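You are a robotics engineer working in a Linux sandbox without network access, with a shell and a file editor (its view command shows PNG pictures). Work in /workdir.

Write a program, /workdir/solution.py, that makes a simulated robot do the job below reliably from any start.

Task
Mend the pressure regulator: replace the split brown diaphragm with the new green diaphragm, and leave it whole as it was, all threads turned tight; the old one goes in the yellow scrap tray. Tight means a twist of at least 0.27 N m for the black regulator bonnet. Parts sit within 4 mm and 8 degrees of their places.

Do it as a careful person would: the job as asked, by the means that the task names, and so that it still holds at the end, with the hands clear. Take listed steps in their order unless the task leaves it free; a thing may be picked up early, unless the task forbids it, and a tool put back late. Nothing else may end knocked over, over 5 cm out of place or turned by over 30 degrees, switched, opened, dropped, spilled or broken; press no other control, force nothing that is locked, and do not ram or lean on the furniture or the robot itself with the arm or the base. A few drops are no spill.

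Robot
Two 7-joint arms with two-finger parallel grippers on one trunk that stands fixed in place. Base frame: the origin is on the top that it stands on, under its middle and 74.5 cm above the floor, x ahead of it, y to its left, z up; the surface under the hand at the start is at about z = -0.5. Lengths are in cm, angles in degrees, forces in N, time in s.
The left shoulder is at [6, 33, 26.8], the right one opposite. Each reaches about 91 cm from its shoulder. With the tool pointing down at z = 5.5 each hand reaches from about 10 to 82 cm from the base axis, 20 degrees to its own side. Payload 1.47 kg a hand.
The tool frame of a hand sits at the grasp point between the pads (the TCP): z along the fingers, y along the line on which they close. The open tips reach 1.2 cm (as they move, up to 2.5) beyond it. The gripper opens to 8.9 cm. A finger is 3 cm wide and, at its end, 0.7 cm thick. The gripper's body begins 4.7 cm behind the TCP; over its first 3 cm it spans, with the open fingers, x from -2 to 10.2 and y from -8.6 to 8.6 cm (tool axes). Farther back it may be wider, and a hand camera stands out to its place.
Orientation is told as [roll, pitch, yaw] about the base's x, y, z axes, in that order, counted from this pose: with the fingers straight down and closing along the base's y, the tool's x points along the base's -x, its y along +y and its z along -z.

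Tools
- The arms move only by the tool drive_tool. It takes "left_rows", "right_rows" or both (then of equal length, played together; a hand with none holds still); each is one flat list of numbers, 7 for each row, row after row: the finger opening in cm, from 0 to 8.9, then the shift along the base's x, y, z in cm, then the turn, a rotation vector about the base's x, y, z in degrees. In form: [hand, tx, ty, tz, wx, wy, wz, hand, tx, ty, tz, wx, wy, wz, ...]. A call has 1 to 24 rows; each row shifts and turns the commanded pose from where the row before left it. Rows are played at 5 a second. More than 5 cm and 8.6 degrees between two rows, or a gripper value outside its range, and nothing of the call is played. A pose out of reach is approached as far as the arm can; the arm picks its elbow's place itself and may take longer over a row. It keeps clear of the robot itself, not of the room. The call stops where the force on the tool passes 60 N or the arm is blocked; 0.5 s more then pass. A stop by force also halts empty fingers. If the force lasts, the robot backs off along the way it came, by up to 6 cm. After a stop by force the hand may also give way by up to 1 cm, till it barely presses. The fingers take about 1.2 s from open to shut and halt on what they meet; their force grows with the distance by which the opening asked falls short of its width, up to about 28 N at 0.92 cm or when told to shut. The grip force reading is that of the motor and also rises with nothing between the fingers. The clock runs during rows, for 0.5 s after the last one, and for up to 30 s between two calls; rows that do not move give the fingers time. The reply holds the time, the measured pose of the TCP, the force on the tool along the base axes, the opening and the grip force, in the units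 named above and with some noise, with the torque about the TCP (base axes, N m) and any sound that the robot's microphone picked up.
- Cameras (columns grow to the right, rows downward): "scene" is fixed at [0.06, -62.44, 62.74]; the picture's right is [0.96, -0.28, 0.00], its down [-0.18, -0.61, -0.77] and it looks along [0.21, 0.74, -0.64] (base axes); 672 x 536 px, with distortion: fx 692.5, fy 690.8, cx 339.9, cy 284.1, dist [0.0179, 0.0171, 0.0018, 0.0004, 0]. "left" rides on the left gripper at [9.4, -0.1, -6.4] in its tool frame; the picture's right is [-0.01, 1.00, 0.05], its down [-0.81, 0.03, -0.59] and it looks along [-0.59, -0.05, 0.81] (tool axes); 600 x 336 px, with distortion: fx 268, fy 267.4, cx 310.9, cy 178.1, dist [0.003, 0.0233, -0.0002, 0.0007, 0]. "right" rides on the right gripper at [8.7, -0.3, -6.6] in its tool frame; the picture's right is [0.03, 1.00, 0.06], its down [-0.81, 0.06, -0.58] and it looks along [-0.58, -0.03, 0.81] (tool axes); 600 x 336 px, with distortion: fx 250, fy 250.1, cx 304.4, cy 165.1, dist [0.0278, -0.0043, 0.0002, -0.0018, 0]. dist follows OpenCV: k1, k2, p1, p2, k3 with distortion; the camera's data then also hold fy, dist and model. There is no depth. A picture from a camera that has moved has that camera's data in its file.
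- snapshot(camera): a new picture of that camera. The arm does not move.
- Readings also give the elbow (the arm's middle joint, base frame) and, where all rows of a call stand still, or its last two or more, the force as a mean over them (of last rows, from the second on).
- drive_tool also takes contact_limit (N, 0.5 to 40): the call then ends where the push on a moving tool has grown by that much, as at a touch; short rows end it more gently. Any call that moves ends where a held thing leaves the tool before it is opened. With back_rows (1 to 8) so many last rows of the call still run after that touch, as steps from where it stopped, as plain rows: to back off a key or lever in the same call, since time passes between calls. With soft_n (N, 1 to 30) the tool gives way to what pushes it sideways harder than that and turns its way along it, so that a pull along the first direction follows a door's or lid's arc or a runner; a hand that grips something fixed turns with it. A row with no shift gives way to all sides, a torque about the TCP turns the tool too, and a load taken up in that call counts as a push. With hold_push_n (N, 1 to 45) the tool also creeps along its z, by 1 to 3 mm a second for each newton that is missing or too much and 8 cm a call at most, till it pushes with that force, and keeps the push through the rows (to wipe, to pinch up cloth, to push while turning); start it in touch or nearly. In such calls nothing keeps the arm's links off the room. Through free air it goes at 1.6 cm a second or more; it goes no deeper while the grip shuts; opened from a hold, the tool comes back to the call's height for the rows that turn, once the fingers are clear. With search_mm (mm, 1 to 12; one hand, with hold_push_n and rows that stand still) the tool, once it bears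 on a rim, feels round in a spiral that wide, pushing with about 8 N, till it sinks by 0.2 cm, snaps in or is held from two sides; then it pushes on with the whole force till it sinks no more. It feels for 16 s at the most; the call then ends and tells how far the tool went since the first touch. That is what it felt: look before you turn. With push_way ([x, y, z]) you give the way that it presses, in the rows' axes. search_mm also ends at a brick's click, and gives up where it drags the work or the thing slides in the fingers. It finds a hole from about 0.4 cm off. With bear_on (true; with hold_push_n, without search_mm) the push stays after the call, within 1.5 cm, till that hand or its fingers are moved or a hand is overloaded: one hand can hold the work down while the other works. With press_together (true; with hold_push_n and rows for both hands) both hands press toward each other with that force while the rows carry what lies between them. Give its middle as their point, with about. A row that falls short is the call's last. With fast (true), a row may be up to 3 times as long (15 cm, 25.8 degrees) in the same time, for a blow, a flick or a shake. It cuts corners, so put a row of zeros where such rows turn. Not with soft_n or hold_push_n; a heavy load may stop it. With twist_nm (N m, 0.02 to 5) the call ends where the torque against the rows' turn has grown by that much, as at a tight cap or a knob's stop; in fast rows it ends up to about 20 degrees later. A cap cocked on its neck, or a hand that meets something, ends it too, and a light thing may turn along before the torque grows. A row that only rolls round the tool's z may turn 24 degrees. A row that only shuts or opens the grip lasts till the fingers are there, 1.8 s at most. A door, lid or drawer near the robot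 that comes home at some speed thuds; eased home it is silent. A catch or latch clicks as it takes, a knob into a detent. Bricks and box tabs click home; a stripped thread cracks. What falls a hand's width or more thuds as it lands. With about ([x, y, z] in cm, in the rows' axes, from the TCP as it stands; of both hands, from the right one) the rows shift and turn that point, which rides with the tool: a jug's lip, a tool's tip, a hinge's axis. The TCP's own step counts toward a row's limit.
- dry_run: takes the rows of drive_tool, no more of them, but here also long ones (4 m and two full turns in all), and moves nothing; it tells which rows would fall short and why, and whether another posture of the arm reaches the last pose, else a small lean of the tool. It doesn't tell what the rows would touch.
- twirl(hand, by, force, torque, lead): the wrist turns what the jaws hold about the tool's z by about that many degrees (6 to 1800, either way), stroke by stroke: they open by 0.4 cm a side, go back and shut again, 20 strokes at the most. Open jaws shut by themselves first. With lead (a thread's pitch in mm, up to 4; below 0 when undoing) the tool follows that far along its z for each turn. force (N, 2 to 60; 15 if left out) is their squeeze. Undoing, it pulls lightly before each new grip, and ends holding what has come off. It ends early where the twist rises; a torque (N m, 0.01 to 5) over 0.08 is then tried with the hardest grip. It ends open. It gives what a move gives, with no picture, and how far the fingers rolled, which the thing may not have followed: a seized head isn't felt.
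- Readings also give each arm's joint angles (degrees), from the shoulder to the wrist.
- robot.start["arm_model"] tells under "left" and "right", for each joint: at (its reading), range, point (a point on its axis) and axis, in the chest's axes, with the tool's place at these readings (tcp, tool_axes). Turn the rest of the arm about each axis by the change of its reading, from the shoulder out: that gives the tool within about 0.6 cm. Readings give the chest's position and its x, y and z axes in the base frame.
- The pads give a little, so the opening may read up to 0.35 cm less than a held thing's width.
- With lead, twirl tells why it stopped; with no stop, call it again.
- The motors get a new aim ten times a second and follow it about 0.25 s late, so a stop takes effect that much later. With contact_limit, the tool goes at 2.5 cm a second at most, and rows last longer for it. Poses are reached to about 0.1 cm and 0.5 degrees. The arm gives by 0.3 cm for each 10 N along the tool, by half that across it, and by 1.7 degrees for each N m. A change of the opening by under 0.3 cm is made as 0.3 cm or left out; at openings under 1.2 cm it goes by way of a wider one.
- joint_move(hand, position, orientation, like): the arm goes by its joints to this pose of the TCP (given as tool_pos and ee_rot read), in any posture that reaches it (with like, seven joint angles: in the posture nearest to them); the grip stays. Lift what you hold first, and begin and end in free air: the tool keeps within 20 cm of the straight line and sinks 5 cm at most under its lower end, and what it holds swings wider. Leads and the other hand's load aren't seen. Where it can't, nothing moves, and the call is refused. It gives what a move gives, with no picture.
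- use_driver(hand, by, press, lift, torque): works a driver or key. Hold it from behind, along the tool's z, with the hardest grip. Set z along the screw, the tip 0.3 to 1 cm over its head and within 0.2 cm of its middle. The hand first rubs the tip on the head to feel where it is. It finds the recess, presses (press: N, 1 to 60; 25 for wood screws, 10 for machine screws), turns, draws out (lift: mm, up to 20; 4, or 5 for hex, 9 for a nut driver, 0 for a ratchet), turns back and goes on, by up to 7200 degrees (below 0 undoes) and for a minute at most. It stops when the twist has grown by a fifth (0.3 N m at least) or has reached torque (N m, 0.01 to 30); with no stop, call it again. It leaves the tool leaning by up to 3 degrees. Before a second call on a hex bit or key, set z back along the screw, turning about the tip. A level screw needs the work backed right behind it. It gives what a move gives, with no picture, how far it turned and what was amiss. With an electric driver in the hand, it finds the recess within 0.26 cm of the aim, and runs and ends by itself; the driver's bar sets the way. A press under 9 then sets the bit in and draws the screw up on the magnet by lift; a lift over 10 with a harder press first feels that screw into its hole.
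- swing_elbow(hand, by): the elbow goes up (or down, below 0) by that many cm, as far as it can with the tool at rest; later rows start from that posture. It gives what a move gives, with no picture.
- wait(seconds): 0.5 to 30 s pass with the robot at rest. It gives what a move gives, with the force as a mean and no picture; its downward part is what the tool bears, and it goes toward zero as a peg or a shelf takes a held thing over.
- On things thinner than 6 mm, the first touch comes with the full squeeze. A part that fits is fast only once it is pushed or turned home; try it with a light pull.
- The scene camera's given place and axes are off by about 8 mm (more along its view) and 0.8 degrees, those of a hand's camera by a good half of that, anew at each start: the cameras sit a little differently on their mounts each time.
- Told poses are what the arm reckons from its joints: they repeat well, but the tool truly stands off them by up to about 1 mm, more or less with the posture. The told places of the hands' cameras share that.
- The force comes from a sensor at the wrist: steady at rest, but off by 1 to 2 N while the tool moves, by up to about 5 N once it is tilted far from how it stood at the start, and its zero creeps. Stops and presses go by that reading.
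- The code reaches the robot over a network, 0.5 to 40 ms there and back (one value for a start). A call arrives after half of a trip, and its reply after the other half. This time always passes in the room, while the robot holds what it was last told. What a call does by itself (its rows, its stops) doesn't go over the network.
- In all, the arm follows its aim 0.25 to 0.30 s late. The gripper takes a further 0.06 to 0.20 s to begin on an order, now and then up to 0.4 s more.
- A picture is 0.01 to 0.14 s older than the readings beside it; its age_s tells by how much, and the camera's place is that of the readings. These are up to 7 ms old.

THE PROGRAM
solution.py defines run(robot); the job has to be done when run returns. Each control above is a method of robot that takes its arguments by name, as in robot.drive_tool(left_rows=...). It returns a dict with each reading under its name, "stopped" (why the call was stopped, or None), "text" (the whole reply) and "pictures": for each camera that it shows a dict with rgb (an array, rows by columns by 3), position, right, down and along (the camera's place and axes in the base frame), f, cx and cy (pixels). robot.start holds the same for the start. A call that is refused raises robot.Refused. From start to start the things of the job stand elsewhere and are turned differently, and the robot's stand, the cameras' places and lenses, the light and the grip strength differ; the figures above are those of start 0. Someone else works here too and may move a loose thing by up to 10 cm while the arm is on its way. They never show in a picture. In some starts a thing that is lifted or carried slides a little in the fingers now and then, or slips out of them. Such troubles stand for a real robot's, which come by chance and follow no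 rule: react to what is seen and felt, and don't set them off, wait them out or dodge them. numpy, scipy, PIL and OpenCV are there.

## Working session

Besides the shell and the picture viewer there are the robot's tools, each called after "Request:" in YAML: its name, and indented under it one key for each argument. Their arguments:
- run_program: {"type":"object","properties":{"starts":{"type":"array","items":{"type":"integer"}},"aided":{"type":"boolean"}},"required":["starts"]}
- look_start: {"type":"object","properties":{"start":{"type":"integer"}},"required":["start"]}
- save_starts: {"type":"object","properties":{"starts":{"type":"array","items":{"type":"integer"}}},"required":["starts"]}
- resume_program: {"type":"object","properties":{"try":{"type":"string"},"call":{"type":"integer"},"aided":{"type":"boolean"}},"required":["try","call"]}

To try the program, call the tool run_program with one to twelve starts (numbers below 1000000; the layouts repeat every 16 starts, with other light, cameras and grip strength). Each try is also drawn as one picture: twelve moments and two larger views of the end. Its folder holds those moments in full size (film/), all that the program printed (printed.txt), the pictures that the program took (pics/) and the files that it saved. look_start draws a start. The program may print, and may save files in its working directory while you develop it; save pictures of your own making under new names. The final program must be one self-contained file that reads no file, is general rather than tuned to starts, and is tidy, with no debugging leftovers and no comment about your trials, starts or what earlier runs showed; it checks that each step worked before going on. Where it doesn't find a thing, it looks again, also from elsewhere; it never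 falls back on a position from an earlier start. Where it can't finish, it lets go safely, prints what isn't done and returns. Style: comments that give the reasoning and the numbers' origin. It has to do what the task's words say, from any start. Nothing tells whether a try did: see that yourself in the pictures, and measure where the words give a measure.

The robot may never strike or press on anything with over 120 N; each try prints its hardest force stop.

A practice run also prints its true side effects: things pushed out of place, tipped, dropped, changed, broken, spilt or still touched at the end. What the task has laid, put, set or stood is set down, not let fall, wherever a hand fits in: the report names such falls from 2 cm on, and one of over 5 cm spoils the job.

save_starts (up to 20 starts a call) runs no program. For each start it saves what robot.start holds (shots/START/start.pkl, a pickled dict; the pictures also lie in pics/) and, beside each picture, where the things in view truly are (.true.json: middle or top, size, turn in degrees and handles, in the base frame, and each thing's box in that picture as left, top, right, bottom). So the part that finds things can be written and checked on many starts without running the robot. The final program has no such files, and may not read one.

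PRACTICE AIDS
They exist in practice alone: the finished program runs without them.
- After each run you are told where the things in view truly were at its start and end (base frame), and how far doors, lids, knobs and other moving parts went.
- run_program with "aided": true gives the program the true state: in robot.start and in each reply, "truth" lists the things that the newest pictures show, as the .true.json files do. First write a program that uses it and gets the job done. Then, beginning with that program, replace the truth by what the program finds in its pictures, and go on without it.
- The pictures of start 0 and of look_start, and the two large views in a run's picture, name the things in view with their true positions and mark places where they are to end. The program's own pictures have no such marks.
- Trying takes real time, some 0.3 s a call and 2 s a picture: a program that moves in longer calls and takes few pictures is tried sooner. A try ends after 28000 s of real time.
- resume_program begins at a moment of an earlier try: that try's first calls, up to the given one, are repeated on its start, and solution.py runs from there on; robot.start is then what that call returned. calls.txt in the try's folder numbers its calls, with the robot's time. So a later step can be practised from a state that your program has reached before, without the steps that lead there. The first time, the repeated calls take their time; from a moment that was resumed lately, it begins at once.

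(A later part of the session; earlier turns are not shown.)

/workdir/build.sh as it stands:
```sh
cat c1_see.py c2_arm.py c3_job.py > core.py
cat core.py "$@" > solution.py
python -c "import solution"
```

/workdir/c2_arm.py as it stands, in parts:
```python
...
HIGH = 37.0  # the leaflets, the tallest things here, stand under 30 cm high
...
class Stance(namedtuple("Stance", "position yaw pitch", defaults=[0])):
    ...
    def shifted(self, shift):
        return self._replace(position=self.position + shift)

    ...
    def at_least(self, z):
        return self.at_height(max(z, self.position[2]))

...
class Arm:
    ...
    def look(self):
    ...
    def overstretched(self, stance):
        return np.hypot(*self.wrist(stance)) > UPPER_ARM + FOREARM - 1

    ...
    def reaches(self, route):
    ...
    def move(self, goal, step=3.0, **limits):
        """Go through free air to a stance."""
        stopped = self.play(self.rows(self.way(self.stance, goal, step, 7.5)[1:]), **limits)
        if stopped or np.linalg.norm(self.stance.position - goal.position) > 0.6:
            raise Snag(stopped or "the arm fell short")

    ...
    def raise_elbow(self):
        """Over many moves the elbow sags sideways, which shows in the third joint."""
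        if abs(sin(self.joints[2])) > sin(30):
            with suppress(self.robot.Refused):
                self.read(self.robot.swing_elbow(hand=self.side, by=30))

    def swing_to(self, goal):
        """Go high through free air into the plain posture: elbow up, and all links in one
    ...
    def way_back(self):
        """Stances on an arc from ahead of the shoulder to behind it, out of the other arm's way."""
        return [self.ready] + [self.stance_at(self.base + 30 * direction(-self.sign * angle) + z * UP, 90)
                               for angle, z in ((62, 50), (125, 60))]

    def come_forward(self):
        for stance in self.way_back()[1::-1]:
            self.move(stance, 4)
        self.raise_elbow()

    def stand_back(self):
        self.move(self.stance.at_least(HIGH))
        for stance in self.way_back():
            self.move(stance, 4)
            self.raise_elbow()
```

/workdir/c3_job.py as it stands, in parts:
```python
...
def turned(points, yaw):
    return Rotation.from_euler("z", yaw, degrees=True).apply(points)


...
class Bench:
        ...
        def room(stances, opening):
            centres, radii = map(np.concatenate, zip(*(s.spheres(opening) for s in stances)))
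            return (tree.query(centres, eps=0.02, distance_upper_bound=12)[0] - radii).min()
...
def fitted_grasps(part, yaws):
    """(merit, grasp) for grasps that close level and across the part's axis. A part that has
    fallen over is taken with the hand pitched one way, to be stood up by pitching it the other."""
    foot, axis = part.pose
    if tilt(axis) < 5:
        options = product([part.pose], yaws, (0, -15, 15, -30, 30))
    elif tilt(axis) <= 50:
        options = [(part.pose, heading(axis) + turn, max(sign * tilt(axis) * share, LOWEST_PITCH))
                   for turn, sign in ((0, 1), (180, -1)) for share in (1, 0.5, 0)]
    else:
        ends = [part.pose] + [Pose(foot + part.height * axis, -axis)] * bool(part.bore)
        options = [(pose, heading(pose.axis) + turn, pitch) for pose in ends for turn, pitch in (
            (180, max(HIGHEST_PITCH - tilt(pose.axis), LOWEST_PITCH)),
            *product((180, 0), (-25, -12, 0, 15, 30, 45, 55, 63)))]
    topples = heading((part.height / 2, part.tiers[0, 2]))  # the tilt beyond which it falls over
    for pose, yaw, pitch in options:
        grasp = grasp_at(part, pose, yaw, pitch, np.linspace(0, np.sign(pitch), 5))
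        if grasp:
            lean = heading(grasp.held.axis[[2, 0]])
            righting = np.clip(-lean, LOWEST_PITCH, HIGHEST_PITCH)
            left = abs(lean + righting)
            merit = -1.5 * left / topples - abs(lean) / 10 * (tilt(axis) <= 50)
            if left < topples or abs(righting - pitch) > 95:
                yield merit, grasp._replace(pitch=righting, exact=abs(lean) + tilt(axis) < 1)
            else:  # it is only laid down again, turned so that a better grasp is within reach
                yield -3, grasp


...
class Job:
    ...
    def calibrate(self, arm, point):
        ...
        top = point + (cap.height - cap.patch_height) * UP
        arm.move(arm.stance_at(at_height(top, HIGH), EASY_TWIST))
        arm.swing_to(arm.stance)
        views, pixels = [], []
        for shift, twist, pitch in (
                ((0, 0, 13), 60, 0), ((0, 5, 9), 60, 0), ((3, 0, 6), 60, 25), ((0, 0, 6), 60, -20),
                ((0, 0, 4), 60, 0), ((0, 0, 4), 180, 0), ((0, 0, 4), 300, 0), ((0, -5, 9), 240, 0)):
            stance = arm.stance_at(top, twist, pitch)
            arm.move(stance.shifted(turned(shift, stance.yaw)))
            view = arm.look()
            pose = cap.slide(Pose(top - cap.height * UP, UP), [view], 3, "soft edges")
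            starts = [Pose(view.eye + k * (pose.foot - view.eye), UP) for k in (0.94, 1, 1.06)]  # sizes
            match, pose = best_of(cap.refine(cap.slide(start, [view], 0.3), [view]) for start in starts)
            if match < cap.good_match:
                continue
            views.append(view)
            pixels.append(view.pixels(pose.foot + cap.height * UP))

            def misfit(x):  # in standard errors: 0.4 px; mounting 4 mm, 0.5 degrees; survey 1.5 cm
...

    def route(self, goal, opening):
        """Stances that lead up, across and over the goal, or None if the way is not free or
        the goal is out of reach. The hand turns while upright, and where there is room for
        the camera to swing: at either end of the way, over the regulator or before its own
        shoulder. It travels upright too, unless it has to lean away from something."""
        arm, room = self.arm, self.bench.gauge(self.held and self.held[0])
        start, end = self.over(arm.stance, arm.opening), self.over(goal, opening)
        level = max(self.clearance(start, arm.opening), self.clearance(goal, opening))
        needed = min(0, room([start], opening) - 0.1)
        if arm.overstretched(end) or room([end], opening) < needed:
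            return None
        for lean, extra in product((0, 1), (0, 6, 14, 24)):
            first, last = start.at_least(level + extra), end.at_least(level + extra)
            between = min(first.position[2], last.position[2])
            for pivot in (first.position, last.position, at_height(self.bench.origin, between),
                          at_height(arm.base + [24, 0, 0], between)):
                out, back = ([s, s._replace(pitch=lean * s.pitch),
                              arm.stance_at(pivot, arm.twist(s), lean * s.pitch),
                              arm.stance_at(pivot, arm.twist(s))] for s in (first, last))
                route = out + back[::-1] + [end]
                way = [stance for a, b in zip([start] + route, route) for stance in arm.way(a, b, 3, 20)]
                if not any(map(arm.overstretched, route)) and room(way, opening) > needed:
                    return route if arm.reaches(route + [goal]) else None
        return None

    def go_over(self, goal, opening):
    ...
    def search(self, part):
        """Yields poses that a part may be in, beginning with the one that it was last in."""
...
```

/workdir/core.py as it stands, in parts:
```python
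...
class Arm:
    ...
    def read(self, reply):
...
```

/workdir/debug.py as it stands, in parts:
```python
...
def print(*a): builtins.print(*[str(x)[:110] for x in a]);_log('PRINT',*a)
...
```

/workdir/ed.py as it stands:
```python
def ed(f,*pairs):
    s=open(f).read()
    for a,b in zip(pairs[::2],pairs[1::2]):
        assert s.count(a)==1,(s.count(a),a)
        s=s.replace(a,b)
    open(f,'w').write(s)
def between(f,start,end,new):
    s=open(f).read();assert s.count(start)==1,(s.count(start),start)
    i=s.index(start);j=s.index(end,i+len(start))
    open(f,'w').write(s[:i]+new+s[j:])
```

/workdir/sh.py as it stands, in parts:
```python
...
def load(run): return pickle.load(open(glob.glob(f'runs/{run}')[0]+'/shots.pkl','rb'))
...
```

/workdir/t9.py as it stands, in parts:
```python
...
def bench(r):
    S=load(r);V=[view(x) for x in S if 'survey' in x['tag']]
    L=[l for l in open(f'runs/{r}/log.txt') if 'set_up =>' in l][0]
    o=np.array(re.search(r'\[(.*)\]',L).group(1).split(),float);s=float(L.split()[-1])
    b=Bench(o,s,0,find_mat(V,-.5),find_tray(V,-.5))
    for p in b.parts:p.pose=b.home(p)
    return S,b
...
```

View /workdir/runs/029_start49/film.png

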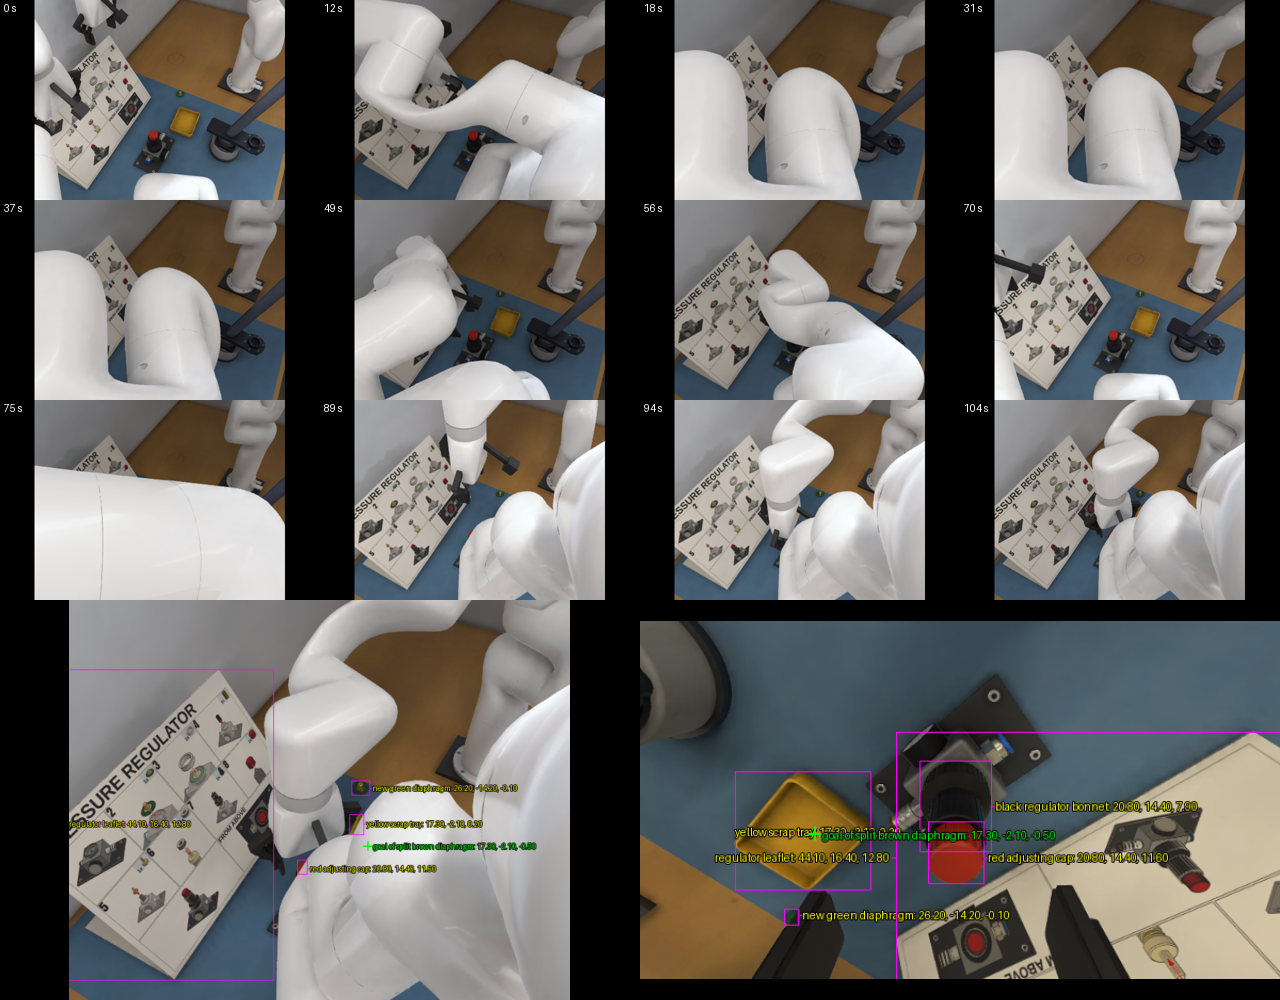

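```bash
cd /workdir && cat runs/02[6-9]_*/log.txt | grep " dry " | grep -v END | sed 's/.* dry //; s/[0-9.]\+/N/g' | cut -c1-170 | sort | uniq -c | sort -rn | head -12; cat lg.sh; sh lg.sh 029_start59 985 1080 220 | grep -v nudge | head -70
```

```text
    367 l short: row N, N, N, N, N (row N: the arm would meet the robot's body; short by N cm and N degrees; another posture of the arm reaches the last pose)
    206 l short: row N (row N: the arm would meet the robot's body; short by N cm and N degrees; another posture of the arm reaches the last pose)
     70 l short: row N, N, N, N, N, N, N, N, N (row N: the arm would meet the robot's body; short by N cm and N degrees; another posture of the arm reaches the la
     61 l short: row N (row N: joint N, N at its end (N is at the shoulder); short by N cm and N degrees; another posture of the arm reaches the last pose)
     48 l short: row N, N, N, N, N, N, N, N (row N: the arm would meet the robot's body; short by N cm and N degrees; another posture of the arm reaches the las
     40 l short: row N, N, N, N, N, N, N, N, N, N (row N: the arm would meet the robot's body; short by N cm and N degrees; another posture of the arm reaches the
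     35 l short: row N, N, N, N, N, N, N, N, N, N (row N: joint N at its end (N is at the shoulder); short by N cm and N degrees; another posture of the arm reach
     16 l short: row N, N, N, N, N, N (row N: the arm would meet the robot's body; short by N cm and N degrees; another posture of the arm reaches the last pose)
      9 l short: row N, N, N, N, N, N, N, N, N (row N: joint N at its end (N is at the shoulder); short by N cm and N degrees; another posture of the arm reaches t
      8 l short: row N, N, N, N, N, N, N, N (row N: the arm would meet the robot's body; short by N cm and N degrees; no clear posture reaches the last pose from
      8 l short: row N, N, N, N, N (row N: the arm would meet the robot's body; short by N cm and N degrees; no clear posture reaches the last pose from here; it d
      7 l short: row N, N, N, N, N, N, N, N, N (row N: the arm would meet the robot's body; short by N cm and N degrees; another posture of the arm reaches th
# run from to
awk -v a=$2 -v b=$3 '{n=substr($2,2)+0} n>=a&&n<=b' runs/$1/log.txt | grep -v "refine =>" | sed -e 's/^ *[0-9.]* //' -e 's/  */ /g' -e 's/; the commanded.*//' -e 's/Pose//g' -e 's/ =>//' -e 's/PRINT Trying again:/!/' -e 's/the force on the tool changed by as much as was asked/CONTACT/' | cut -c1-${4:-150} | awk '{k=$0;sub(/^#[0-9]* /,"",k);k=substr(k,1,40)} k!=p{print} {p=k}'
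#990 touch True St([ 29.65 -29.74 11.64] y-52 p0) goal [ 29.61 -29.73 11.01] F [ 0.3 -0.3 1.2] gap 2.27 J [ 12. -40. -5. 170. -4. 50. -117.]
#990 lower_home <spring seat> miss [ 0.04 -0.01 0.03]
#1001 locate <spring seat> (0.55 ([ 29.63 -29.71 8.4 ] t0 h0)) (V147 V148) true [ 29.7 -29.7 10.2] 8.40 0
#1017 locate <bonnet> (0.70 ([ 33.5 -14.59 2.48] t99 h38)) (V149 V150) true [ 36.5 -12.2 1.9] -2.20 100
#1018 put_on <bonnet>
#1019 best_grasp (St([ 36.75 -12.03 2.45] y218 p55) 3.68 5.28 (2.89) ([ 2.35 -0. 3.4 ] t154 h180) 55 False)
#1031 touch False St([ 36.74 -12.05 2.49] y-142 p55) goal [ 36.75 -12.03 2.45] F [ 0.9 -1. 0.4] gap 5.2 J [ 158. -63. -136. 168. -2. -84. -51.]
#1033 ! the fingers missed the bonnet
#1035 dry l short: row 2 (row 2: the arm would meet the robot's body; short by 0.0 cm and 53.0 degrees; another posture of the arm reaches the last pose)
#1062 inspect <bonnet> impossible
#1063 dry l short: row 2 (row 2: the arm would meet the robot's body; short by 0.0 cm and 53.0 degrees; another posture of the arm reaches the last pose)
#1074 ! the bonnet was not found
#1076 dry l short: row 2 (row 2: the arm would meet the robot's body; short by 0.0 cm and 53.0 degrees; another posture of the arm reaches the last pose)
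```

```bash
cd /workdir && sh lg.sh 029_start59 1017 1064 260; grep "#10[2-6]" runs/029_start59/log.txt | grep refine | cut -c1-200; sed -n 1018,1066p runs/029_start59/calls.txt | awk '{printf "%s %s %s | ",$1,$2,$4}'; sh lg.sh 029_start59 150 226 200 | head -20
```

```text
#1017 locate <bonnet> (0.70 ([ 33.5 -14.59 2.48] t99 h38)) (V149 V150) true [ 36.5 -12.2 1.9] -2.20 100
#1018 put_on <bonnet>
#1019 best_grasp (St([ 36.75 -12.03 2.45] y218 p55) 3.68 5.28 (2.89) ([ 2.35 -0. 3.4 ] t154 h180) 55 False)
#1031 touch False St([ 36.74 -12.05 2.49] y-142 p55) goal [ 36.75 -12.03 2.45] F [ 0.9 -1. 0.4] gap 5.2 J [ 158. -63. -136. 168. -2. -84. -51.]
#1033 ! the fingers missed the bonnet
#1035 dry l short: row 2 (row 2: the arm would meet the robot's body; short by 0.0 cm and 53.0 degrees; another posture of the arm reaches the last pose)
#1062 inspect <bonnet> impossible
#1063 dry l short: row 2 (row 2: the arm would meet the robot's body; short by 0.0 cm and 53.0 degrees; another posture of the arm reaches the last pose)
1184.6 #1028    refine => <bonnet> (0.58 Pose([ 33.38 -14.66   2.48] t99 h38)) (V151) true [ 36.5 -12.2   1.9] -2.20 100
1187.6 #1030    refine => <bonnet> (0.52 Pose([ 33.46 -14.73   2.48] t99 h38)) (V152) true [ 36.6 -12.3   1.8] -2.10 100
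1018 1170.1 drive_tool | 1019 1171.0 dry_run | 1020 1171.0 dry_run | 1021 1171.8 drive_tool | 1022 1175.6 drive_tool | 1023 1176.8 swing_elbow | 1024 1179.1 drive_tool | 1025 1180.0 swing_elbow | 1026 1180.8 swing_elbow | 1027 1184.6 drive_tool | 1028 1184.6 snapshot | 1029 1187.6 drive_tool | 1030 1187.7 snapshot | 1031 1188.9 drive_tool | 1032 1190.0 drive_tool | 1033 1191.4 drive_tool | 1034 1193.9 drive_tool | 1035 1194.0 dry_run | 1036 1194.1 dry_run | 1037 1194.2 dry_run | 1038 1194.2 dry_run | 1039 1194.3 dry_run | 1040 1194.3 dry_run | 1041 1194.4 dry_run | 1042 1194.5 dry_run | 1043 1194.6 dry_run | 1044 1194.6 dry_run | 1045 1194.7 dry_run | 1046 1194.8 dry_run | 1047 1194.9 dry_run | 1048 1194.9 dry_run | 1049 1195.0 dry_run | 1050 1195.1 dry_run | 1051 1195.2 dry_run | 1052 1195.2 dry_run | 1053 1195.3 dry_run | 1054 1195.3 dry_run | 1055 1195.4 dry_run | 1056 1195.5 dry_run | 1057 1195.6 dry_run | 1058 1195.6 dry_run | 1059 1195.7 dry_run | 1060 1195.8 dry_run | 1061 1195.9 dry_run | 1062 1195.9 dry_run | 1063 1196.0 dry_run | 1064 1196.0 dry_run | 1065 1196.1 dry_run | 1066 1196.2 dry_run | #152 INJECT <bonnet> ([ 31.75 -14.83 13.69] t0 h154)
#152 ! drop bonnet
#163 locate <bonnet> (0.25 ([ 36.43 -10.5 7.34] t132 h-121)) (V20 V21) true [ 36.5 -12.2 1.9] -2.20 100
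#188 fit_any_way_up <bonnet> (0.72 ([ 33.5 -14.62 2.45] t99 h38)) (V24 V23)
#188 fit_any_way_up <bonnet> (0.17 ([ 44.42 -14.61 7.2 ] t144 h-0)) (V23 V25)
#188 fit_any_way_up <bonnet> (0.26 ([20.52 1.82 2.18] t85 h125)) (V25 V24)
#198 locate <bonnet> (0.70 ([ 33.48 -14.6 2.45] t99 h38)) (V26 V27) true [ 36.5 -12.2 1.9] -2.20 100
#209 locate <spring seat> (0.54 ([ 29.57 -29.71 8.38] t0 h0)) (V28 V29) true [ 29.6 -29.7 10.2] 8.40 0
#210 take_off <spring seat>
#211 best_grasp (St([ 29.57 -29.71 11.61] y-52 p0) 2.36 3.96 (1.93) ([ 0. 0. -3.23] t0 h0) -0.00 True)
#220 take <spring seat> gap 2.32 N 17.10 w 2.36 F [-0.2 -0.1 0.4] [ 21. -41. -15. 170. -13. 50. -110.]
#220 park
#225 INJECT <spring seat> ([ 26.44 -16.82 10.62] t0 h158)
#225 ! drop spring seat
```

View /workdir/runs/029_start59/film.png

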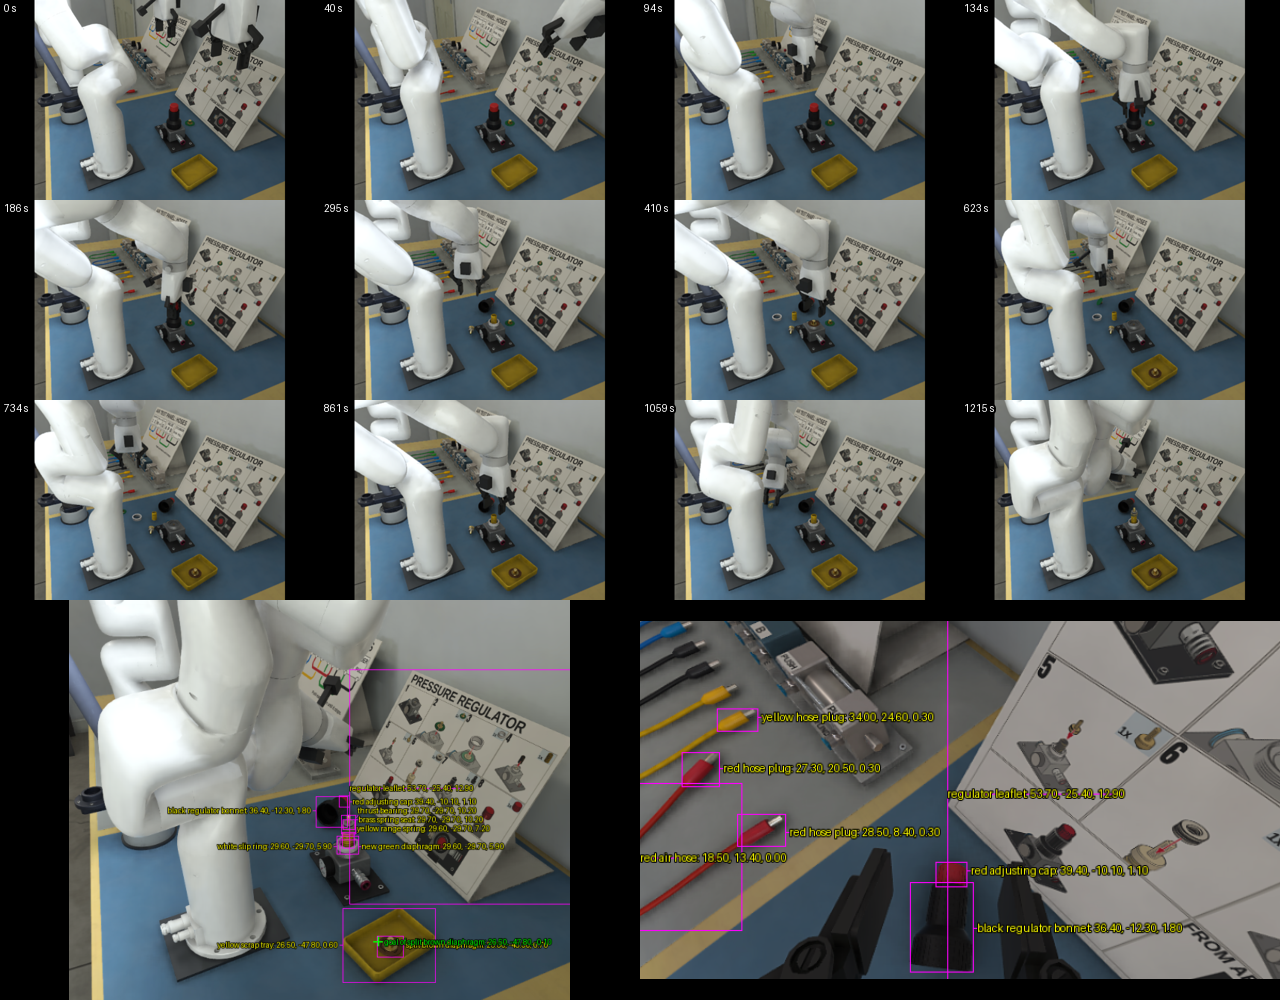

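```bash
cd /workdir && python - <<'E'
from ed import *
ed('c3_job.py','''                yield -3, grasp
''','''                yield -3 - abs(pitch) / 40, grasp
''',
'''    def route(self, goal, opening):
        """Stances that lead up, across and over the goal, or None if the way is not free or
        the goal is out of reach. The hand turns while upright, and where there is room for
        the camera to swing: at either end of the way, over the regulator or before its own
        shoulder. It travels upright too, unless it has to lean away from something."""
''','''    def free_routes(self, goal, opening):
        """Yields lists of stances that lead up, across and over the goal with nothing in the
        way, the lowest first. The hand turns while upright, and where there is room for the
        camera to swing: at either end of the way, over the regulator or before its own
        shoulder. It travels upright too, unless it has to lean away from something."""
''',
'''        if arm.overstretched(end) or room([end], opening) < needed:
            return None
''','''        if arm.overstretched(end) or room([end], opening) < needed:
            return
''',
'''                    return route if arm.reaches(route + [goal]) else None
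        return None
''','''                    yield route

    def route(self, goal, opening):
        """A free route that the arm can follow, and then go down to the goal, or None.
        Routes that come next to each other are much alike, so only every fifth is tried."""
        routes = islice(self.free_routes(goal, opening), 0, None, 5)
        return next((route for route in routes if self.arm.reaches(route + [goal])), None)
''',
'''            arm.move(stance.shifted(turned(shift, stance.yaw)))
            view = arm.look()
''','''            stance = stance.shifted(turned(shift, stance.yaw))
            if not arm.reaches([stance]):
                continue
            arm.move(stance)
            view = arm.look()
''')
ed('c2_arm.py','''        for stance in self.way_back()[1::-1]:
            self.move(stance, 4)
        self.raise_elbow()
''','''        for stance in self.way_back()[1::-1]:
            self.swing_to(stance)
''','''        self.move(self.stance.at_least(HIGH))
        for stance in self.way_back():
            self.move(stance, 4)
            self.raise_elbow()
''','''        self.move(self.stance.at_least(HIGH))
        self.move(self.ready, 4)
        self.raise_elbow()
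        for stance in self.way_back():
            self.swing_to(stance)
''')
E
sh build.sh debug.py chaos.py; sh lg.sh 029_start62 770 783 200;  sh lg.sh 029_start64 340 384 170; echo;  sh lg.sh 029_start66 845 864 170; sh lg.sh 029_start66 1420 1440 170;  sh lg.sh 029_start66 1495 1511 170
```

```text
#781 dry l short: row 6, 7, 8, 9, 10, 11 (row 6: the arm would meet the other arm; short by 0.0 cm and 53.0 degrees; another posture of the arm reaches the last pose)
#781 ! there is no free way
#340 INJECT <old diaphragm> ([28.28 -1.45 9.51] t0 h114)
#340 ! drop old diaphragm
#363 locate <old diaphragm> (0.63 ([26.87 -1.27 1.19] t148 h-107)) (V51 V52) true [26.8 -1.3 0.9] -0.50 146
#369 find_tray [27.6 -7.2 -0.07] 71.57 [3.95 5.22]
#370 scrap <old diaphragm>
#371 best_grasp (St([26.85 -1.33 2.51] y-123 p0) 3.65 5.25 [3.05 2.55 2.05 1.55 1.05 0.55 0.05] ([-0.06 -0.02 -1.31] t148 h16) 0 False)
#382 ! stopped in row 3 (right hand): CONTACT

#845 dry l short: row 2, 3, 4, 5, 6, 8, 9, 10 (row 2: joint 1 at its end (1 is at the shoulder); short by 0.0 cm and 4.0 degrees; another posture of the arm reaches the 
#846 dry l short: row 2, 3, 4, 5, 6, 7, 8, 10 (row 2: joint 1 at its end (1 is at the shoulder); short by 0.0 cm and 4.0 degrees; another posture of the arm reaches the 
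#847 dry l short: row 2, 3, 4, 5, 6, 7, 8, 9, 10, 11 (row 2: joint 1 at its end (1 is at the shoulder); short by 0.0 cm and 4.0 degrees; another posture of the arm reach
#848 dry l short: row 2, 3, 4, 5, 6, 8, 9, 10 (row 2: joint 1 at its end (1 is at the shoulder); short by 0.0 cm and 4.0 degrees; another posture of the arm reaches the 
#849 dry l short: row 2, 3, 4, 5, 6, 7, 8, 9, 10, 11 (row 2: joint 1 at its end (1 is at the shoulder); short by 0.0 cm and 4.0 degrees; another posture of the arm reach
#855 dry l short: row 2, 3, 4, 5, 6 (row 2: joint 1 at its end (1 is at the shoulder); short by 0.0 cm and 4.0 degrees; another posture of the arm reaches the last pose)
#856 dry l short: row 2, 3, 4, 5, 6, 7, 8, 9, 10, 11 (row 2: joint 1 at its end (1 is at the shoulder); short by 0.0 cm and 4.0 degrees; another posture of the arm reach
#857 dry l short: row 2, 3, 4, 5, 6, 8, 9, 10 (row 2: joint 1 at its end (1 is at the shoulder); short by 0.0 cm and 4.0 degrees; another posture of the arm reaches the 
#858 dry l short: row 2, 3, 4, 5, 6 (row 2: joint 1 at its end (1 is at the shoulder); short by 0.0 cm and 4.0 degrees; another posture of the arm reaches the last pose)
#859 dry l short: row 2, 3, 4, 5, 6, 10 (row 2: joint 1 at its end (1 is at the shoulder); short by 0.0 cm and 4.0 degrees; another posture of the arm reaches the last p
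#860 dry l short: row 2, 3, 4, 5, 6, 7, 8, 9, 10, 11 (row 2: joint 1 at its end (1 is at the shoulder); short by 0.0 cm and 4.0 degrees; another posture of the arm reach
#861 dry l short: row 2, 3, 4, 5, 6 (row 2: joint 1 at its end (1 is at the shoulder); short by 0.0 cm and 4.0 degrees; another posture of the arm reaches the last pose)
#862 touch True St([22.29 -1.72 2.18] y-101 p63) goal [22.3 -1.7 -0.47] F [-0.5 -0.3 0.5] gap 2.07 J [ 74. 13. -26. 170. 147. 67. -175.]
#863 ! there was no way to carry the spring
#1424 take <bonnet> gap 4.62 N 6.90 w 7.97 F [-2.4 -0.3 0.3] [ 93. 21. -48. 138. 0. 26. -93.]
#1424 park
#1438 ! the bonnet slipped
#1500 locate <spring seat> (0.52 ([26.22 11.19 8.77] t0 h0)) (V188 V189) true [26.3 11.1 10.7] 8.80 0
#1501 put_on <bonnet>
#1502 best_grasp (St([38.54 -8.32 3.14] y261 p-12) 3.85 5.45 (3.03) ([ 5.6 0. -1.7] t87 h-180) 66.00 False)
#1510 ! stopped in row 13 (right hand): CONTACT
```

```bash
cd /workdir && sh build.sh debug.py && cp core.py bak/core_030.py
```

```text
(no output)
```

Request:
run_program:
  starts: [67,68,69,70,71,72,73,74,77,78,81,82]
  aided: true

```text
start 67: the program ran to its end; ended at 775 s after 690 calls; force stops 0; side effects: none; picture: runs/030_start67/film.png
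truly, at the start (base frame, cm): new green diaphragm middle [13.7, -2.1, -0.1], turned -147.0 degrees; black regulator bonnet middle [33.3, -11.3, 7.7], turned -91.0 degrees; red adjusting cap middle [33.3, -11.3, 11.3], turned -91.0 degrees; yellow scrap tray top [15.2, -16.7, -0.4], turned 147.0 degrees; regulator leaflet middle [54.3, -19.9, 12.0], turned -95.0 degrees; red hose plug middle [38.3, 26.6, -0.1], turned -84.0 degrees
truly, at the end (base frame, cm): new green diaphragm middle [33.3, -11.4, 5.3], turned 145.0 degrees; black regulator bonnet middle [33.3, -11.3, 7.7], turned -78.0 degrees; red adjusting cap middle [33.3, -11.3, 11.3], turned -78.0 degrees; split brown diaphragm middle [15.2, -16.9, 0.3], turned -39.0 degrees; yellow scrap tray top [15.2, -16.7, -0.4], turned 147.0 degrees; regulator leaflet middle [54.3, -19.9, 12.0], turned -95.0 degrees
Trying again: stopped in row 5 (right hand): the held thing left the tool; the commanded pose is now the measu
The regulator is mended and the old diaphragm is in the tray.

start 68: the program ran to its end; ended at 713 s after 617 calls; force stops 0; side effects: none; picture: runs/030_start68/film.png
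truly, at the start (base frame, cm): new green diaphragm middle [22.0, -26.3, 0.6], turned 161.0 degrees; black regulator bonnet middle [37.5, -22.9, 8.3], turned -89.0 degrees; red adjusting cap middle [37.5, -22.9, 11.9], turned -89.0 degrees; yellow scrap tray top [44.3, -41.8, 0.3], turned -75.0 degrees; yellow scrap tray middle [44.3, -41.8, 0.9], turned -75.0 degrees; regulator leaflet middle [63.2, -31.4, 12.5], turned -88.0 degrees
truly, at the end (base frame, cm): black regulator bonnet middle [37.5, -22.9, 8.3], turned -104.0 degrees; red adjusting cap middle [37.5, -22.9, 11.9], turned -104.0 degrees; split brown diaphragm middle [44.0, -42.3, 1.0], turned 146.0 degrees; yellow scrap tray top [44.3, -41.8, 0.3], turned -75.0 degrees; yellow scrap tray middle [44.3, -41.8, 0.9], turned -75.0 degrees; regulator leaflet middle [63.2, -31.4, 12.5], turned -88.0 degrees
The regulator is mended and the old diaphragm is in the tray.

start 69: the program ran to its end; ended at 777 s after 704 calls; force stops 0; side effects: none; picture: runs/030_start69/film.png
truly, at the start (base frame, cm): new green diaphragm middle [23.0, -13.9, 0.8], turned 166.0 degrees; black regulator bonnet middle [26.0, 17.9, 8.9], turned -86.0 degrees; red adjusting cap middle [26.0, 17.9, 12.7], turned -86.0 degrees; yellow scrap tray top [23.8, -3.7, 0.4], turned -68.0 degrees; regulator leaflet middle [49.6, 23.9, 12.9], turned -88.0 degrees; yellow scrap tray middle [23.8, -3.7, 1.0], turned -68.0 degrees; red hose plug middle [24.7, 60.0, 0.7], turned -99.0 degrees; red hose plug middle [26.9, 65.3, 0.7], turned -112.0 degrees
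truly, at the end (base frame, cm): new green diaphragm middle [26.0, 17.9, 6.4], turned -112.0 degrees; black regulator bonnet middle [26.0, 17.9, 8.9], turned 71.0 degrees; red adjusting cap middle [26.0, 17.9, 12.7], turned 71.0 degrees; split brown diaphragm middle [23.9, -3.6, 1.2], turned -96.0 degrees; yellow scrap tray top [23.8, -3.7, 0.4], turned -68.0 degrees
The regulator is mended and the old diaphragm is in the tray.

start 70: the program ran to its end; ended at 736 s after 650 calls; force stops 0; side effects: none; picture: runs/030_start70/film.png
truly, at the start (base frame, cm): new green diaphragm middle [52.7, -46.4, 0.0], turned -131.0 degrees; black regulator bonnet middle [37.0, -14.5, 7.7], turned -92.0 degrees; red adjusting cap middle [37.0, -14.5, 11.4], turned -92.0 degrees; yellow scrap tray top [37.0, -33.1, -0.4], turned -5.0 degrees; yellow scrap tray middle [37.0, -33.1, 0.4], turned -5.0 degrees; regulator leaflet middle [61.5, -9.5, 13.3], turned -92.0 degrees; red hose plug middle [41.9, 22.8, -0.1], turned -113.0 degrees
truly, at the end (base frame, cm): black regulator bonnet middle [37.0, -14.5, 7.7], turned -143.0 degrees; red adjusting cap middle [37.0, -14.5, 11.4], turned -143.0 degrees; split brown diaphragm middle [37.0, -33.3, 0.4], turned -123.0 degrees; yellow scrap tray top [37.0, -33.1, -0.4], turned -5.0 degrees; yellow scrap tray middle [37.0, -33.1, 0.4], turned -5.0 degrees
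The regulator is mended and the old diaphragm is in the tray.

start 71: the program ran to its end; ended at 795 s after 718 calls; force stops 0; side effects: none; picture: runs/030_start71/film.png
truly, at the start (base frame, cm): new green diaphragm middle [9.0, -5.5, 0.7], turned -33.0 degrees; black regulator bonnet middle [27.8, 15.9, 8.6], turned -89.0 degrees; red adjusting cap middle [27.8, 15.9, 12.3], turned -89.0 degrees; yellow scrap tray top [30.0, -1.0, 0.3], turned 94.0 degrees; regulator leaflet middle [51.5, 14.1, 13.8], turned -90.0 degrees; red hose plug middle [27.5, 57.9, 0.6], turned -89.0 degrees; red hose plug middle [27.4, 63.9, 0.6], turned -89.0 degrees; yellow scrap tray middle [30.0, -1.0, 1.0], turned 94.0 degrees; red air hose middle [17.8, 60.7, 0.3]; yellow hose plug middle [27.3, 70.4, 0.6], turned -89.0 degrees
truly, at the end (base frame, cm): new green diaphragm middle [27.9, 15.9, 6.2], turned 23.0 degrees; black regulator bonnet middle [27.8, 15.9, 8.6], turned -72.0 degrees; red adjusting cap middle [27.8, 15.9, 12.3], turned -72.0 degrees; yellow scrap tray top [30.0, -0.9, 0.3], turned 94.0 degrees
The regulator is mended and the old diaphragm is in the tray.

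start 72: the program ran to its end; ended at 800 s after 708 calls; force stops 0; side effects: none; picture: runs/030_start72/film.png
truly, at the start (base frame, cm): new green diaphragm middle [1.0, 14.0, 0.7], turned 177.0 degrees; black regulator bonnet middle [26.5, 6.5, 9.0], turned -95.0 degrees; red adjusting cap middle [26.5, 6.5, 12.9], turned -95.0 degrees; yellow scrap tray top [26.3, -10.6, 0.3], turned 24.0 degrees; regulator leaflet middle [51.1, 2.4, 13.0], turned -97.0 degrees; yellow scrap tray middle [26.3, -10.6, 0.9], turned 24.0 degrees
truly, at the end (base frame, cm): black regulator bonnet middle [26.5, 6.5, 9.0], turned 115.0 degrees; red adjusting cap middle [26.5, 6.5, 12.9], turned 115.0 degrees; split brown diaphragm middle [26.5, -10.7, 1.1], turned -138.0 degrees; yellow scrap tray top [26.3, -10.6, 0.3], turned 24.0 degrees; red hose plug middle [32.6, 49.2, 0.6], turned -73.0 degrees; red air hose middle [22.6, 46.1, 0.3]; red hose plug middle [28.1, 53.8, 0.6], turned -54.0 degrees
Trying again: the slip ring has moved
The regulator is mended and the old diaphragm is in the tray.

start 73: the program ran to its end; ended at 819 s after 708 calls; force stops 0; side effects: none; picture: runs/030_start73/film.png
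truly, at the start (base frame, cm): new green diaphragm middle [19.0, -10.1, 0.3], turned -16.0 degrees; black regulator bonnet middle [26.6, 15.5, 8.0], turned -88.0 degrees; red adjusting cap middle [26.6, 15.5, 11.6], turned -88.0 degrees; yellow scrap tray top [27.6, -4.8, 0.0], turned -78.0 degrees; regulator leaflet middle [49.7, 18.8, 13.8], turned -86.0 degrees; yellow scrap tray middle [27.6, -4.8, 0.7], turned -78.0 degrees
truly, at the end (base frame, cm): new green diaphragm middle [26.6, 15.5, 5.7], turned -9.0 degrees; black regulator bonnet middle [26.6, 15.5, 8.0], turned -28.0 degrees; red adjusting cap middle [26.6, 15.5, 11.6], turned -28.0 degrees; split brown diaphragm middle [27.9, -4.9, 0.7], turned -103.0 degrees; yellow scrap tray top [27.6, -4.8, 0.0], turned -78.0 degrees
The regulator is mended and the old diaphragm is in the tray.

start 74: the program ran to its end; ended at 815 s after 720 calls; force stops 0; side effects: none; picture: runs/030_start74/film.png
truly, at the start (base frame, cm): new green diaphragm middle [22.0, -10.4, 0.7], turned -105.0 degrees; black regulator bonnet middle [30.7, 14.1, 8.3], turned -97.0 degrees; red adjusting cap middle [30.7, 14.1, 11.9], turned -97.0 degrees; yellow scrap tray top [34.2, -7.4, 0.4], turned -84.0 degrees; regulator leaflet middle [53.7, 11.0, 13.2], turned -99.0 degrees; yellow scrap tray middle [34.2, -7.4, 1.0], turned -84.0 degrees; red hose plug middle [35.7, 49.6, 0.7], turned -96.0 degrees; red air hose middle [25.5, 54.9, 0.4]
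truly, at the end (base frame, cm): new green diaphragm middle [30.7, 14.1, 6.0], turned -98.0 degrees; black regulator bonnet middle [30.7, 14.1, 8.3], turned 97.0 degrees; red adjusting cap middle [30.7, 14.1, 11.9], turned 97.0 degrees; split brown diaphragm middle [34.3, -7.4, 1.1], turned -117.0 degrees; yellow scrap tray top [34.2, -7.4, 0.4], turned -84.0 degrees
The regulator is mended and the old diaphragm is in the tray.

start 77: the program ran to its end; ended at 1068 s after 1099 calls; force stops 0; side effects: none; picture: runs/030_start77/film.png
truly, at the start (base frame, cm): new green diaphragm middle [5.9, -16.7, 0.7], turned -144.0 degrees; black regulator bonnet middle [22.2, 15.5, 9.1], turned -85.0 degrees; red adjusting cap middle [22.2, 15.5, 13.1], turned -85.0 degrees; regulator leaflet middle [39.3, 30.0, 12.7], turned -88.0 degrees; yellow scrap tray middle [28.2, 3.1, 0.8], turned 179.0 degrees; red hose plug middle [22.3, 61.2, 0.5], turned -82.0 degrees
truly, at the end (base frame, cm): new green diaphragm middle [22.2, 15.5, 6.5], turned -99.0 degrees; black regulator bonnet middle [22.2, 15.5, 9.1], turned 36.0 degrees; red adjusting cap middle [22.2, 15.5, 13.1], turned 36.0 degrees; yellow scrap tray top [28.2, 3.0, 0.2], turned 179.0 degrees
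Trying again: the spring has moved
The regulator is mended and the old diaphragm is in the tray.

start 78: the program ran to its end; ended at 822 s after 714 calls; force stops 0; side effects: none; picture: runs/030_start78/film.png
truly, at the start (base frame, cm): new green diaphragm middle [43.2, -12.3, 0.6], turned 53.0 degrees; black regulator bonnet middle [22.2, 9.9, 8.5], turned -93.0 degrees; red adjusting cap middle [22.2, 9.9, 12.2], turned -93.0 degrees; yellow scrap tray top [21.9, -7.6, 0.2], turned 78.0 degrees; regulator leaflet middle [48.0, 15.3, 13.9], turned -92.0 degrees; yellow scrap tray middle [21.9, -7.6, 0.9], turned 78.0 degrees; red hose plug middle [20.7, 50.4, 0.5], turned -118.0 degrees; red hose plug middle [23.7, 56.4, 0.5], turned -119.0 degrees
truly, at the end (base frame, cm): black regulator bonnet middle [22.2, 9.9, 8.5], turned -60.0 degrees; red adjusting cap middle [22.2, 9.9, 12.2], turned -60.0 degrees; split brown diaphragm middle [22.2, -7.5, 1.0], turned -106.0 degrees; yellow scrap tray top [21.9, -7.6, 0.2], turned 78.0 degrees
The regulator is mended and the old diaphragm is in the tray.

start 81: the program ran to its end; ended at 928 s after 840 calls; force stops 0; side effects: none; picture: runs/030_start81/film.png
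truly, at the start (base frame, cm): new green diaphragm middle [26.2, -14.2, -0.1], turned 40.0 degrees; black regulator bonnet middle [20.8, 14.4, 7.9], turned -86.0 degrees; red adjusting cap middle [20.8, 14.4, 11.6], turned -86.0 degrees; yellow scrap tray top [17.3, -2.1, -0.5], turned -81.0 degrees; regulator leaflet middle [44.1, 16.4, 12.8], turned -86.0 degrees
truly, at the end (base frame, cm): new green diaphragm middle [20.8, 14.4, 5.4], turned 70.0 degrees; black regulator bonnet middle [20.8, 14.4, 7.9], turned 81.0 degrees; red adjusting cap middle [20.8, 14.4, 11.6], turned 81.0 degrees; split brown diaphragm middle [17.2, -2.2, 0.3], turned -60.0 degrees; yellow scrap tray top [17.3, -2.1, -0.5], turned -81.0 degrees
Trying again: stopped in row 10 (right hand): the held thing left the tool; the commanded pose is now the meas
The regulator is mended and the old diaphragm is in the tray.

start 82: the program ran to its end; ended at 1015 s after 904 calls; force stops 0; side effects: none; picture: runs/030_start82/film.png
truly, at the start (base frame, cm): new green diaphragm middle [49.8, -16.7, 0.4], turned 175.0 degrees; black regulator bonnet middle [26.3, 11.0, 8.8], turned -83.0 degrees; red adjusting cap middle [26.3, 11.0, 12.8], turned -83.0 degrees; yellow scrap tray top [12.3, 2.9, 0.0], turned 82.0 degrees; regulator leaflet middle [50.9, 9.4, 13.0], turned -83.0 degrees; red hose plug middle [25.9, 49.8, 0.3], turned -83.0 degrees; yellow scrap tray middle [12.3, 2.9, 0.7], turned 82.0 degrees
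truly, at the end (base frame, cm): black regulator bonnet middle [26.3, 11.0, 8.8], turned -152.0 degrees; red adjusting cap middle [26.3, 11.0, 12.8], turned -152.0 degrees; split brown diaphragm middle [12.5, 2.9, 0.8], turned -129.0 degrees; yellow scrap tray top [12.3, 2.9, 0.0], turned 82.0 degrees
The regulator is mended and the old diaphragm is in the tray.
```

```bash
cd /workdir && cat > chk.py <<'E'
import sys,glob,re,pickle,numpy as np
np.set_printoptions(precision=2,suppress=True,linewidth=200)
for r in sorted(glob.glob('runs/'+sys.argv[1]),key=lambda r:int(r.split('start')[1])):
    L=open(r+'/log.txt').read().split('\n')
    tw=[float(l.split()[-1]) for l in L if 'nudge =>' in l][-4:]
    b=pickle.load(open(r+'/bench.pkl','rb'));o=b['origin'];s=b['scale']
    seats=[5.3,5.3,5.5,5.65,8.4,4.7]
    off=[np.linalg.norm(p[0]-o-[0,0,z*s]) for p,z in zip(b['poses'],seats)][1:]
    tr=[]
    for n in ('new diaphragm','slip ring','spring','spring seat','bonnet'):
        l=[l for l in L if 'locate => <%s>'%n in l][-1]
        m=re.search(r'true \[(.*)\] (\S+) (\S+)',l)
        tr.append('%.1f/%s'%(np.linalg.norm(np.array(m.group(1).split(),float)[:2]-o[:2]),m.group(3)) if m else '-')
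    print(r[5:],'twist',tw,'seen off',np.array(off),'true',' '.join(tr),L[-2].split('END')[1])
E
python chk.py '030_*'; cat runs/030_start77/printed.txt; sh lg.sh 030_start77 0 2000 150 | grep -c "dry l"; sh lg.sh 030_start77 0 2000 170 | grep "dry l" | head -5
```

```text
030_start67 twist [0.25, 0.27, 0.36, 0.72] seen off [0.05 0.04 0.1  0.06 0.01] true 0.1/0 0.0/0 0.1/0 0.1/0 0.0/0  cpu 25.81 pics 97 dry 139
030_start68 twist [0.24, 0.22, 0.41, 0.43] seen off [0.05 0.05 0.07 0.03 0.07] true 0.0/0 0.0/0 0.1/0 0.0/0 0.0/0  cpu 23.67 pics 83 dry 120
030_start69 twist [0.16, 0.14, 0.21, 0.75] seen off [0.09 0.09 0.1  0.02 0.04] true 0.1/0 0.1/0 0.2/0 0.1/0 0.1/0  cpu 23.37 pics 92 dry 130
030_start70 twist [0.29, 0.33, 0.32, 0.6] seen off [0.07 0.04 0.07 0.07 0.01] true 0.1/0 0.1/0 0.1/0 0.1/0 0.1/0  cpu 24.03 pics 91 dry 128
030_start71 twist [0.23, 0.22, 0.29, 0.54] seen off [0.12 0.06 0.06 0.1  0.05] true 0.0/0 0.1/0 0.1/0 0.1/0 0.0/0  cpu 27.82 pics 96 dry 136
030_start72 twist [0.2, 0.21, 0.2, 0.58] seen off [0.05 0.09 0.04 0.05 0.03] true 0.1/0 0.1/0 0.1/0 0.1/0 0.1/0  cpu 34.68 pics 102 dry 150
030_start73 twist [0.19, 0.17, 0.29, 0.55] seen off [0.06 0.09 0.1  0.06 0.03] true 0.1/0 0.1/0 0.2/0 0.1/0 0.1/0  cpu 25.06 pics 91 dry 128
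030_start74 twist [0.24, 0.23, 0.24, 0.49] seen off [0.04 0.07 0.09 0.07 0.05] true 0.1/0 0.1/0 0.0/0 0.1/0 0.1/0  cpu 25.31 pics 91 dry 128
030_start77 twist [0.28, 0.31, 0.29, 0.65] seen off [0.08 0.07 0.13 0.17 0.05] true 0.0/0 0.0/0 0.1/0 0.1/0 0.1/0  cpu 44.62 pics 107 dry 360
030_start78 twist [0.27, 0.26, 0.27, 0.49] seen off [0.12 0.08 0.08 0.07 0.02] true 0.0/0 0.1/0 0.1/0 0.0/0 0.1/0  cpu 26.29 pics 96 dry 136
030_start81 twist [0.17, 0.16, 0.28, 0.74] seen off [0.16 0.09 0.09 0.13 0.1 ] true 0.0/0 0.0/0 0.1/0 0.1/0 0.0/0  cpu 38.30 pics 103 dry 151
030_start82 twist [0.31, 0.32, 0.43, 0.6] seen off [0.12 0.13 0.11 0.11 0.02] true 0.0/0 0.1/0 0.1/0 0.1/0 0.0/0  cpu 30.14 pics 96 dry 136
Trying again: the spring has moved
The regulator is mended and the old diaphragm is in the tray.
144
#444 dry l short: row 10 (row 10: joint 2, 4 at its end (1 is at the shoulder); short by 3.0 cm and 0.0 degrees; another posture of the arm reaches the last pose)
#445 dry l short: row 12 (row 12: joint 2, 4 at its end (1 is at the shoulder); short by 3.0 cm and 0.0 degrees; another posture of the arm reaches the last pose)
#447 dry l short: row 10 (row 10: joint 2, 4 at its end (1 is at the shoulder); short by 3.0 cm and 0.0 degrees; another posture of the arm reaches the last pose)
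#448 dry l short: row 12 (row 12: joint 2, 4 at its end (1 is at the shoulder); short by 3.0 cm and 0.0 degrees; another posture of the arm reaches the last pose)
#450 dry l short: row 10 (row 10: joint 2, 4 at its end (1 is at the shoulder); short by 3.1 cm and 0.0 degrees; another posture of the arm reaches the last pose)
```

```bash
cd /workdir && cat runs/*/log.txt | grep "> heard" | sed 's/.*> //; s/[0-9.]\+/N/g' | sort | uniq -c | sort -rn | head; for r in runs/0[123]*; do [ -f $r/log.txt ] && grep "nudge =>" $r/log.txt | awk '{print $NF}' | sort -n | tail -1; done | sort -n | awk '{printf "%s ",$1}'; echo; sh lg.sh 030_start77 405 700 190 | grep -v "dry l" | head -30
```

```text
      8 heard: thud
      1 heard: thud, thud
      1 heard: pop
0.02 0.03 0.03 0.03 0.03 0.03 0.03 0.03 0.03 0.03 0.03 0.03 0.04 0.04 0.04 0.04 0.04 0.04 0.04 0.04 0.04 0.05 0.05 0.05 0.05 0.05 0.05 0.05 0.06 0.06 0.06 0.34 0.43 0.43 0.43 0.43 0.44 0.44 0.44 0.45 0.45 0.45 0.45 0.46 0.47 0.47 0.49 0.49 0.50 0.51 0.51 0.52 0.52 0.52 0.52 0.53 0.53 0.54 0.54 0.54 0.55 0.55 0.55 0.56 0.57 0.57 0.58 0.58 0.58 0.60 0.60 0.60 0.60 0.61 0.61 0.64 0.65 0.65 0.65 0.66 0.67 0.67 0.68 0.71 0.72 0.74 0.75 0.77 0.81 0.82 0.83 0.85 0.85 0.86 0.96 1.09 
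#412 check_hold <old diaphragm> N 23.30 ([ 0. 0. -3.15] t0 h0) ([28.52 3.28 4.23] t0 h0) true [28.6 3.3 5. ] 4.20 0
#414 touch True St([28.52 3.17 3.35] y-92 p0) goal [28.5 3.25 -0.2 ] F [0. 0.1 0. ] gap 1.23 J [ 37. 14. 20. 138. -9. 29. -24.]
#425 locate <old diaphragm> (0.69 ([28.5 3.15 0.16] t0 h0)) (V50 V51) true [28.5 3.2 1. ] 0.20 0
#431 find_tray [28.5 3. 0.2] 0.00 [5.5 3.5]
#442 locate <new diaphragm> (0.73 ([ 5.86 -16.69 -0.23] t0 h0)) (V53 V54) true [ 5.9 -16.7 0.7] -0.20 0
#443 put_on <new diaphragm>
#646 best_grasp (St([ 6.33 -16.41 2.97] y31 p15) 1.21 2.81 (0.28) ([ 0.3 0. -3.23] t15 h180) 15.00 False)
#655 touch False St([ 6.42 -16.4 2.95] y31 p15) goal [ 6.33 -16.41 2.97] F [ 0.4 0.3 -0.6] gap 2.77 J [ 80. -29. -2. 181. 16. 39. -146.]
#656 take <new diaphragm> gap 1.23 N 22.90 w 1.21 F [ 0.4 0.4 -0.6] [ 80. -29. -2. 181. 16. 39. -146.]
#656 park
#665 check_hold <new diaphragm> N 23.50 ([ 0.3 0. -3.23] t15 h180) ([43.96 -6.98 4.57] t0 h152) true [44. -7. 5.5] 4.60 0
#667 touch True St([44.53 -7.22 2.92] y-26 p15) goal [44.49 -7.24 -0.2 ] F [0. 0. 0.] gap 1.2 J [ 36. 24. -8. 121. 21. 46. -141.]
#680 locate <new diaphragm> (0.76 ([44.01 -7.01 -0.28] t0 h0)) (V58 V59) true [44.1 -7. 0.7] -0.20 0
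#681 put_on <new diaphragm>
#682 best_grasp (St([44.01 -7.01 2.88] y-86 p0) 1.21 2.81 (0.28) ([ 0. 0. -3.15] t0 h0) -0.00 True)
#694 take <new diaphragm> gap 1.2 N 22.90 w 1.21 F [-0.2 0.2 -0.4] [ 37. 18. -3. 131. 2. 31. -61.]
#699 check_hold <new diaphragm> N 22.20 ([ 0. 0. -3.15] t0 h0) ([22.23 15.58 10.63] t0 h-169) true [22.2 15.6 11.6] 10.70 0
```

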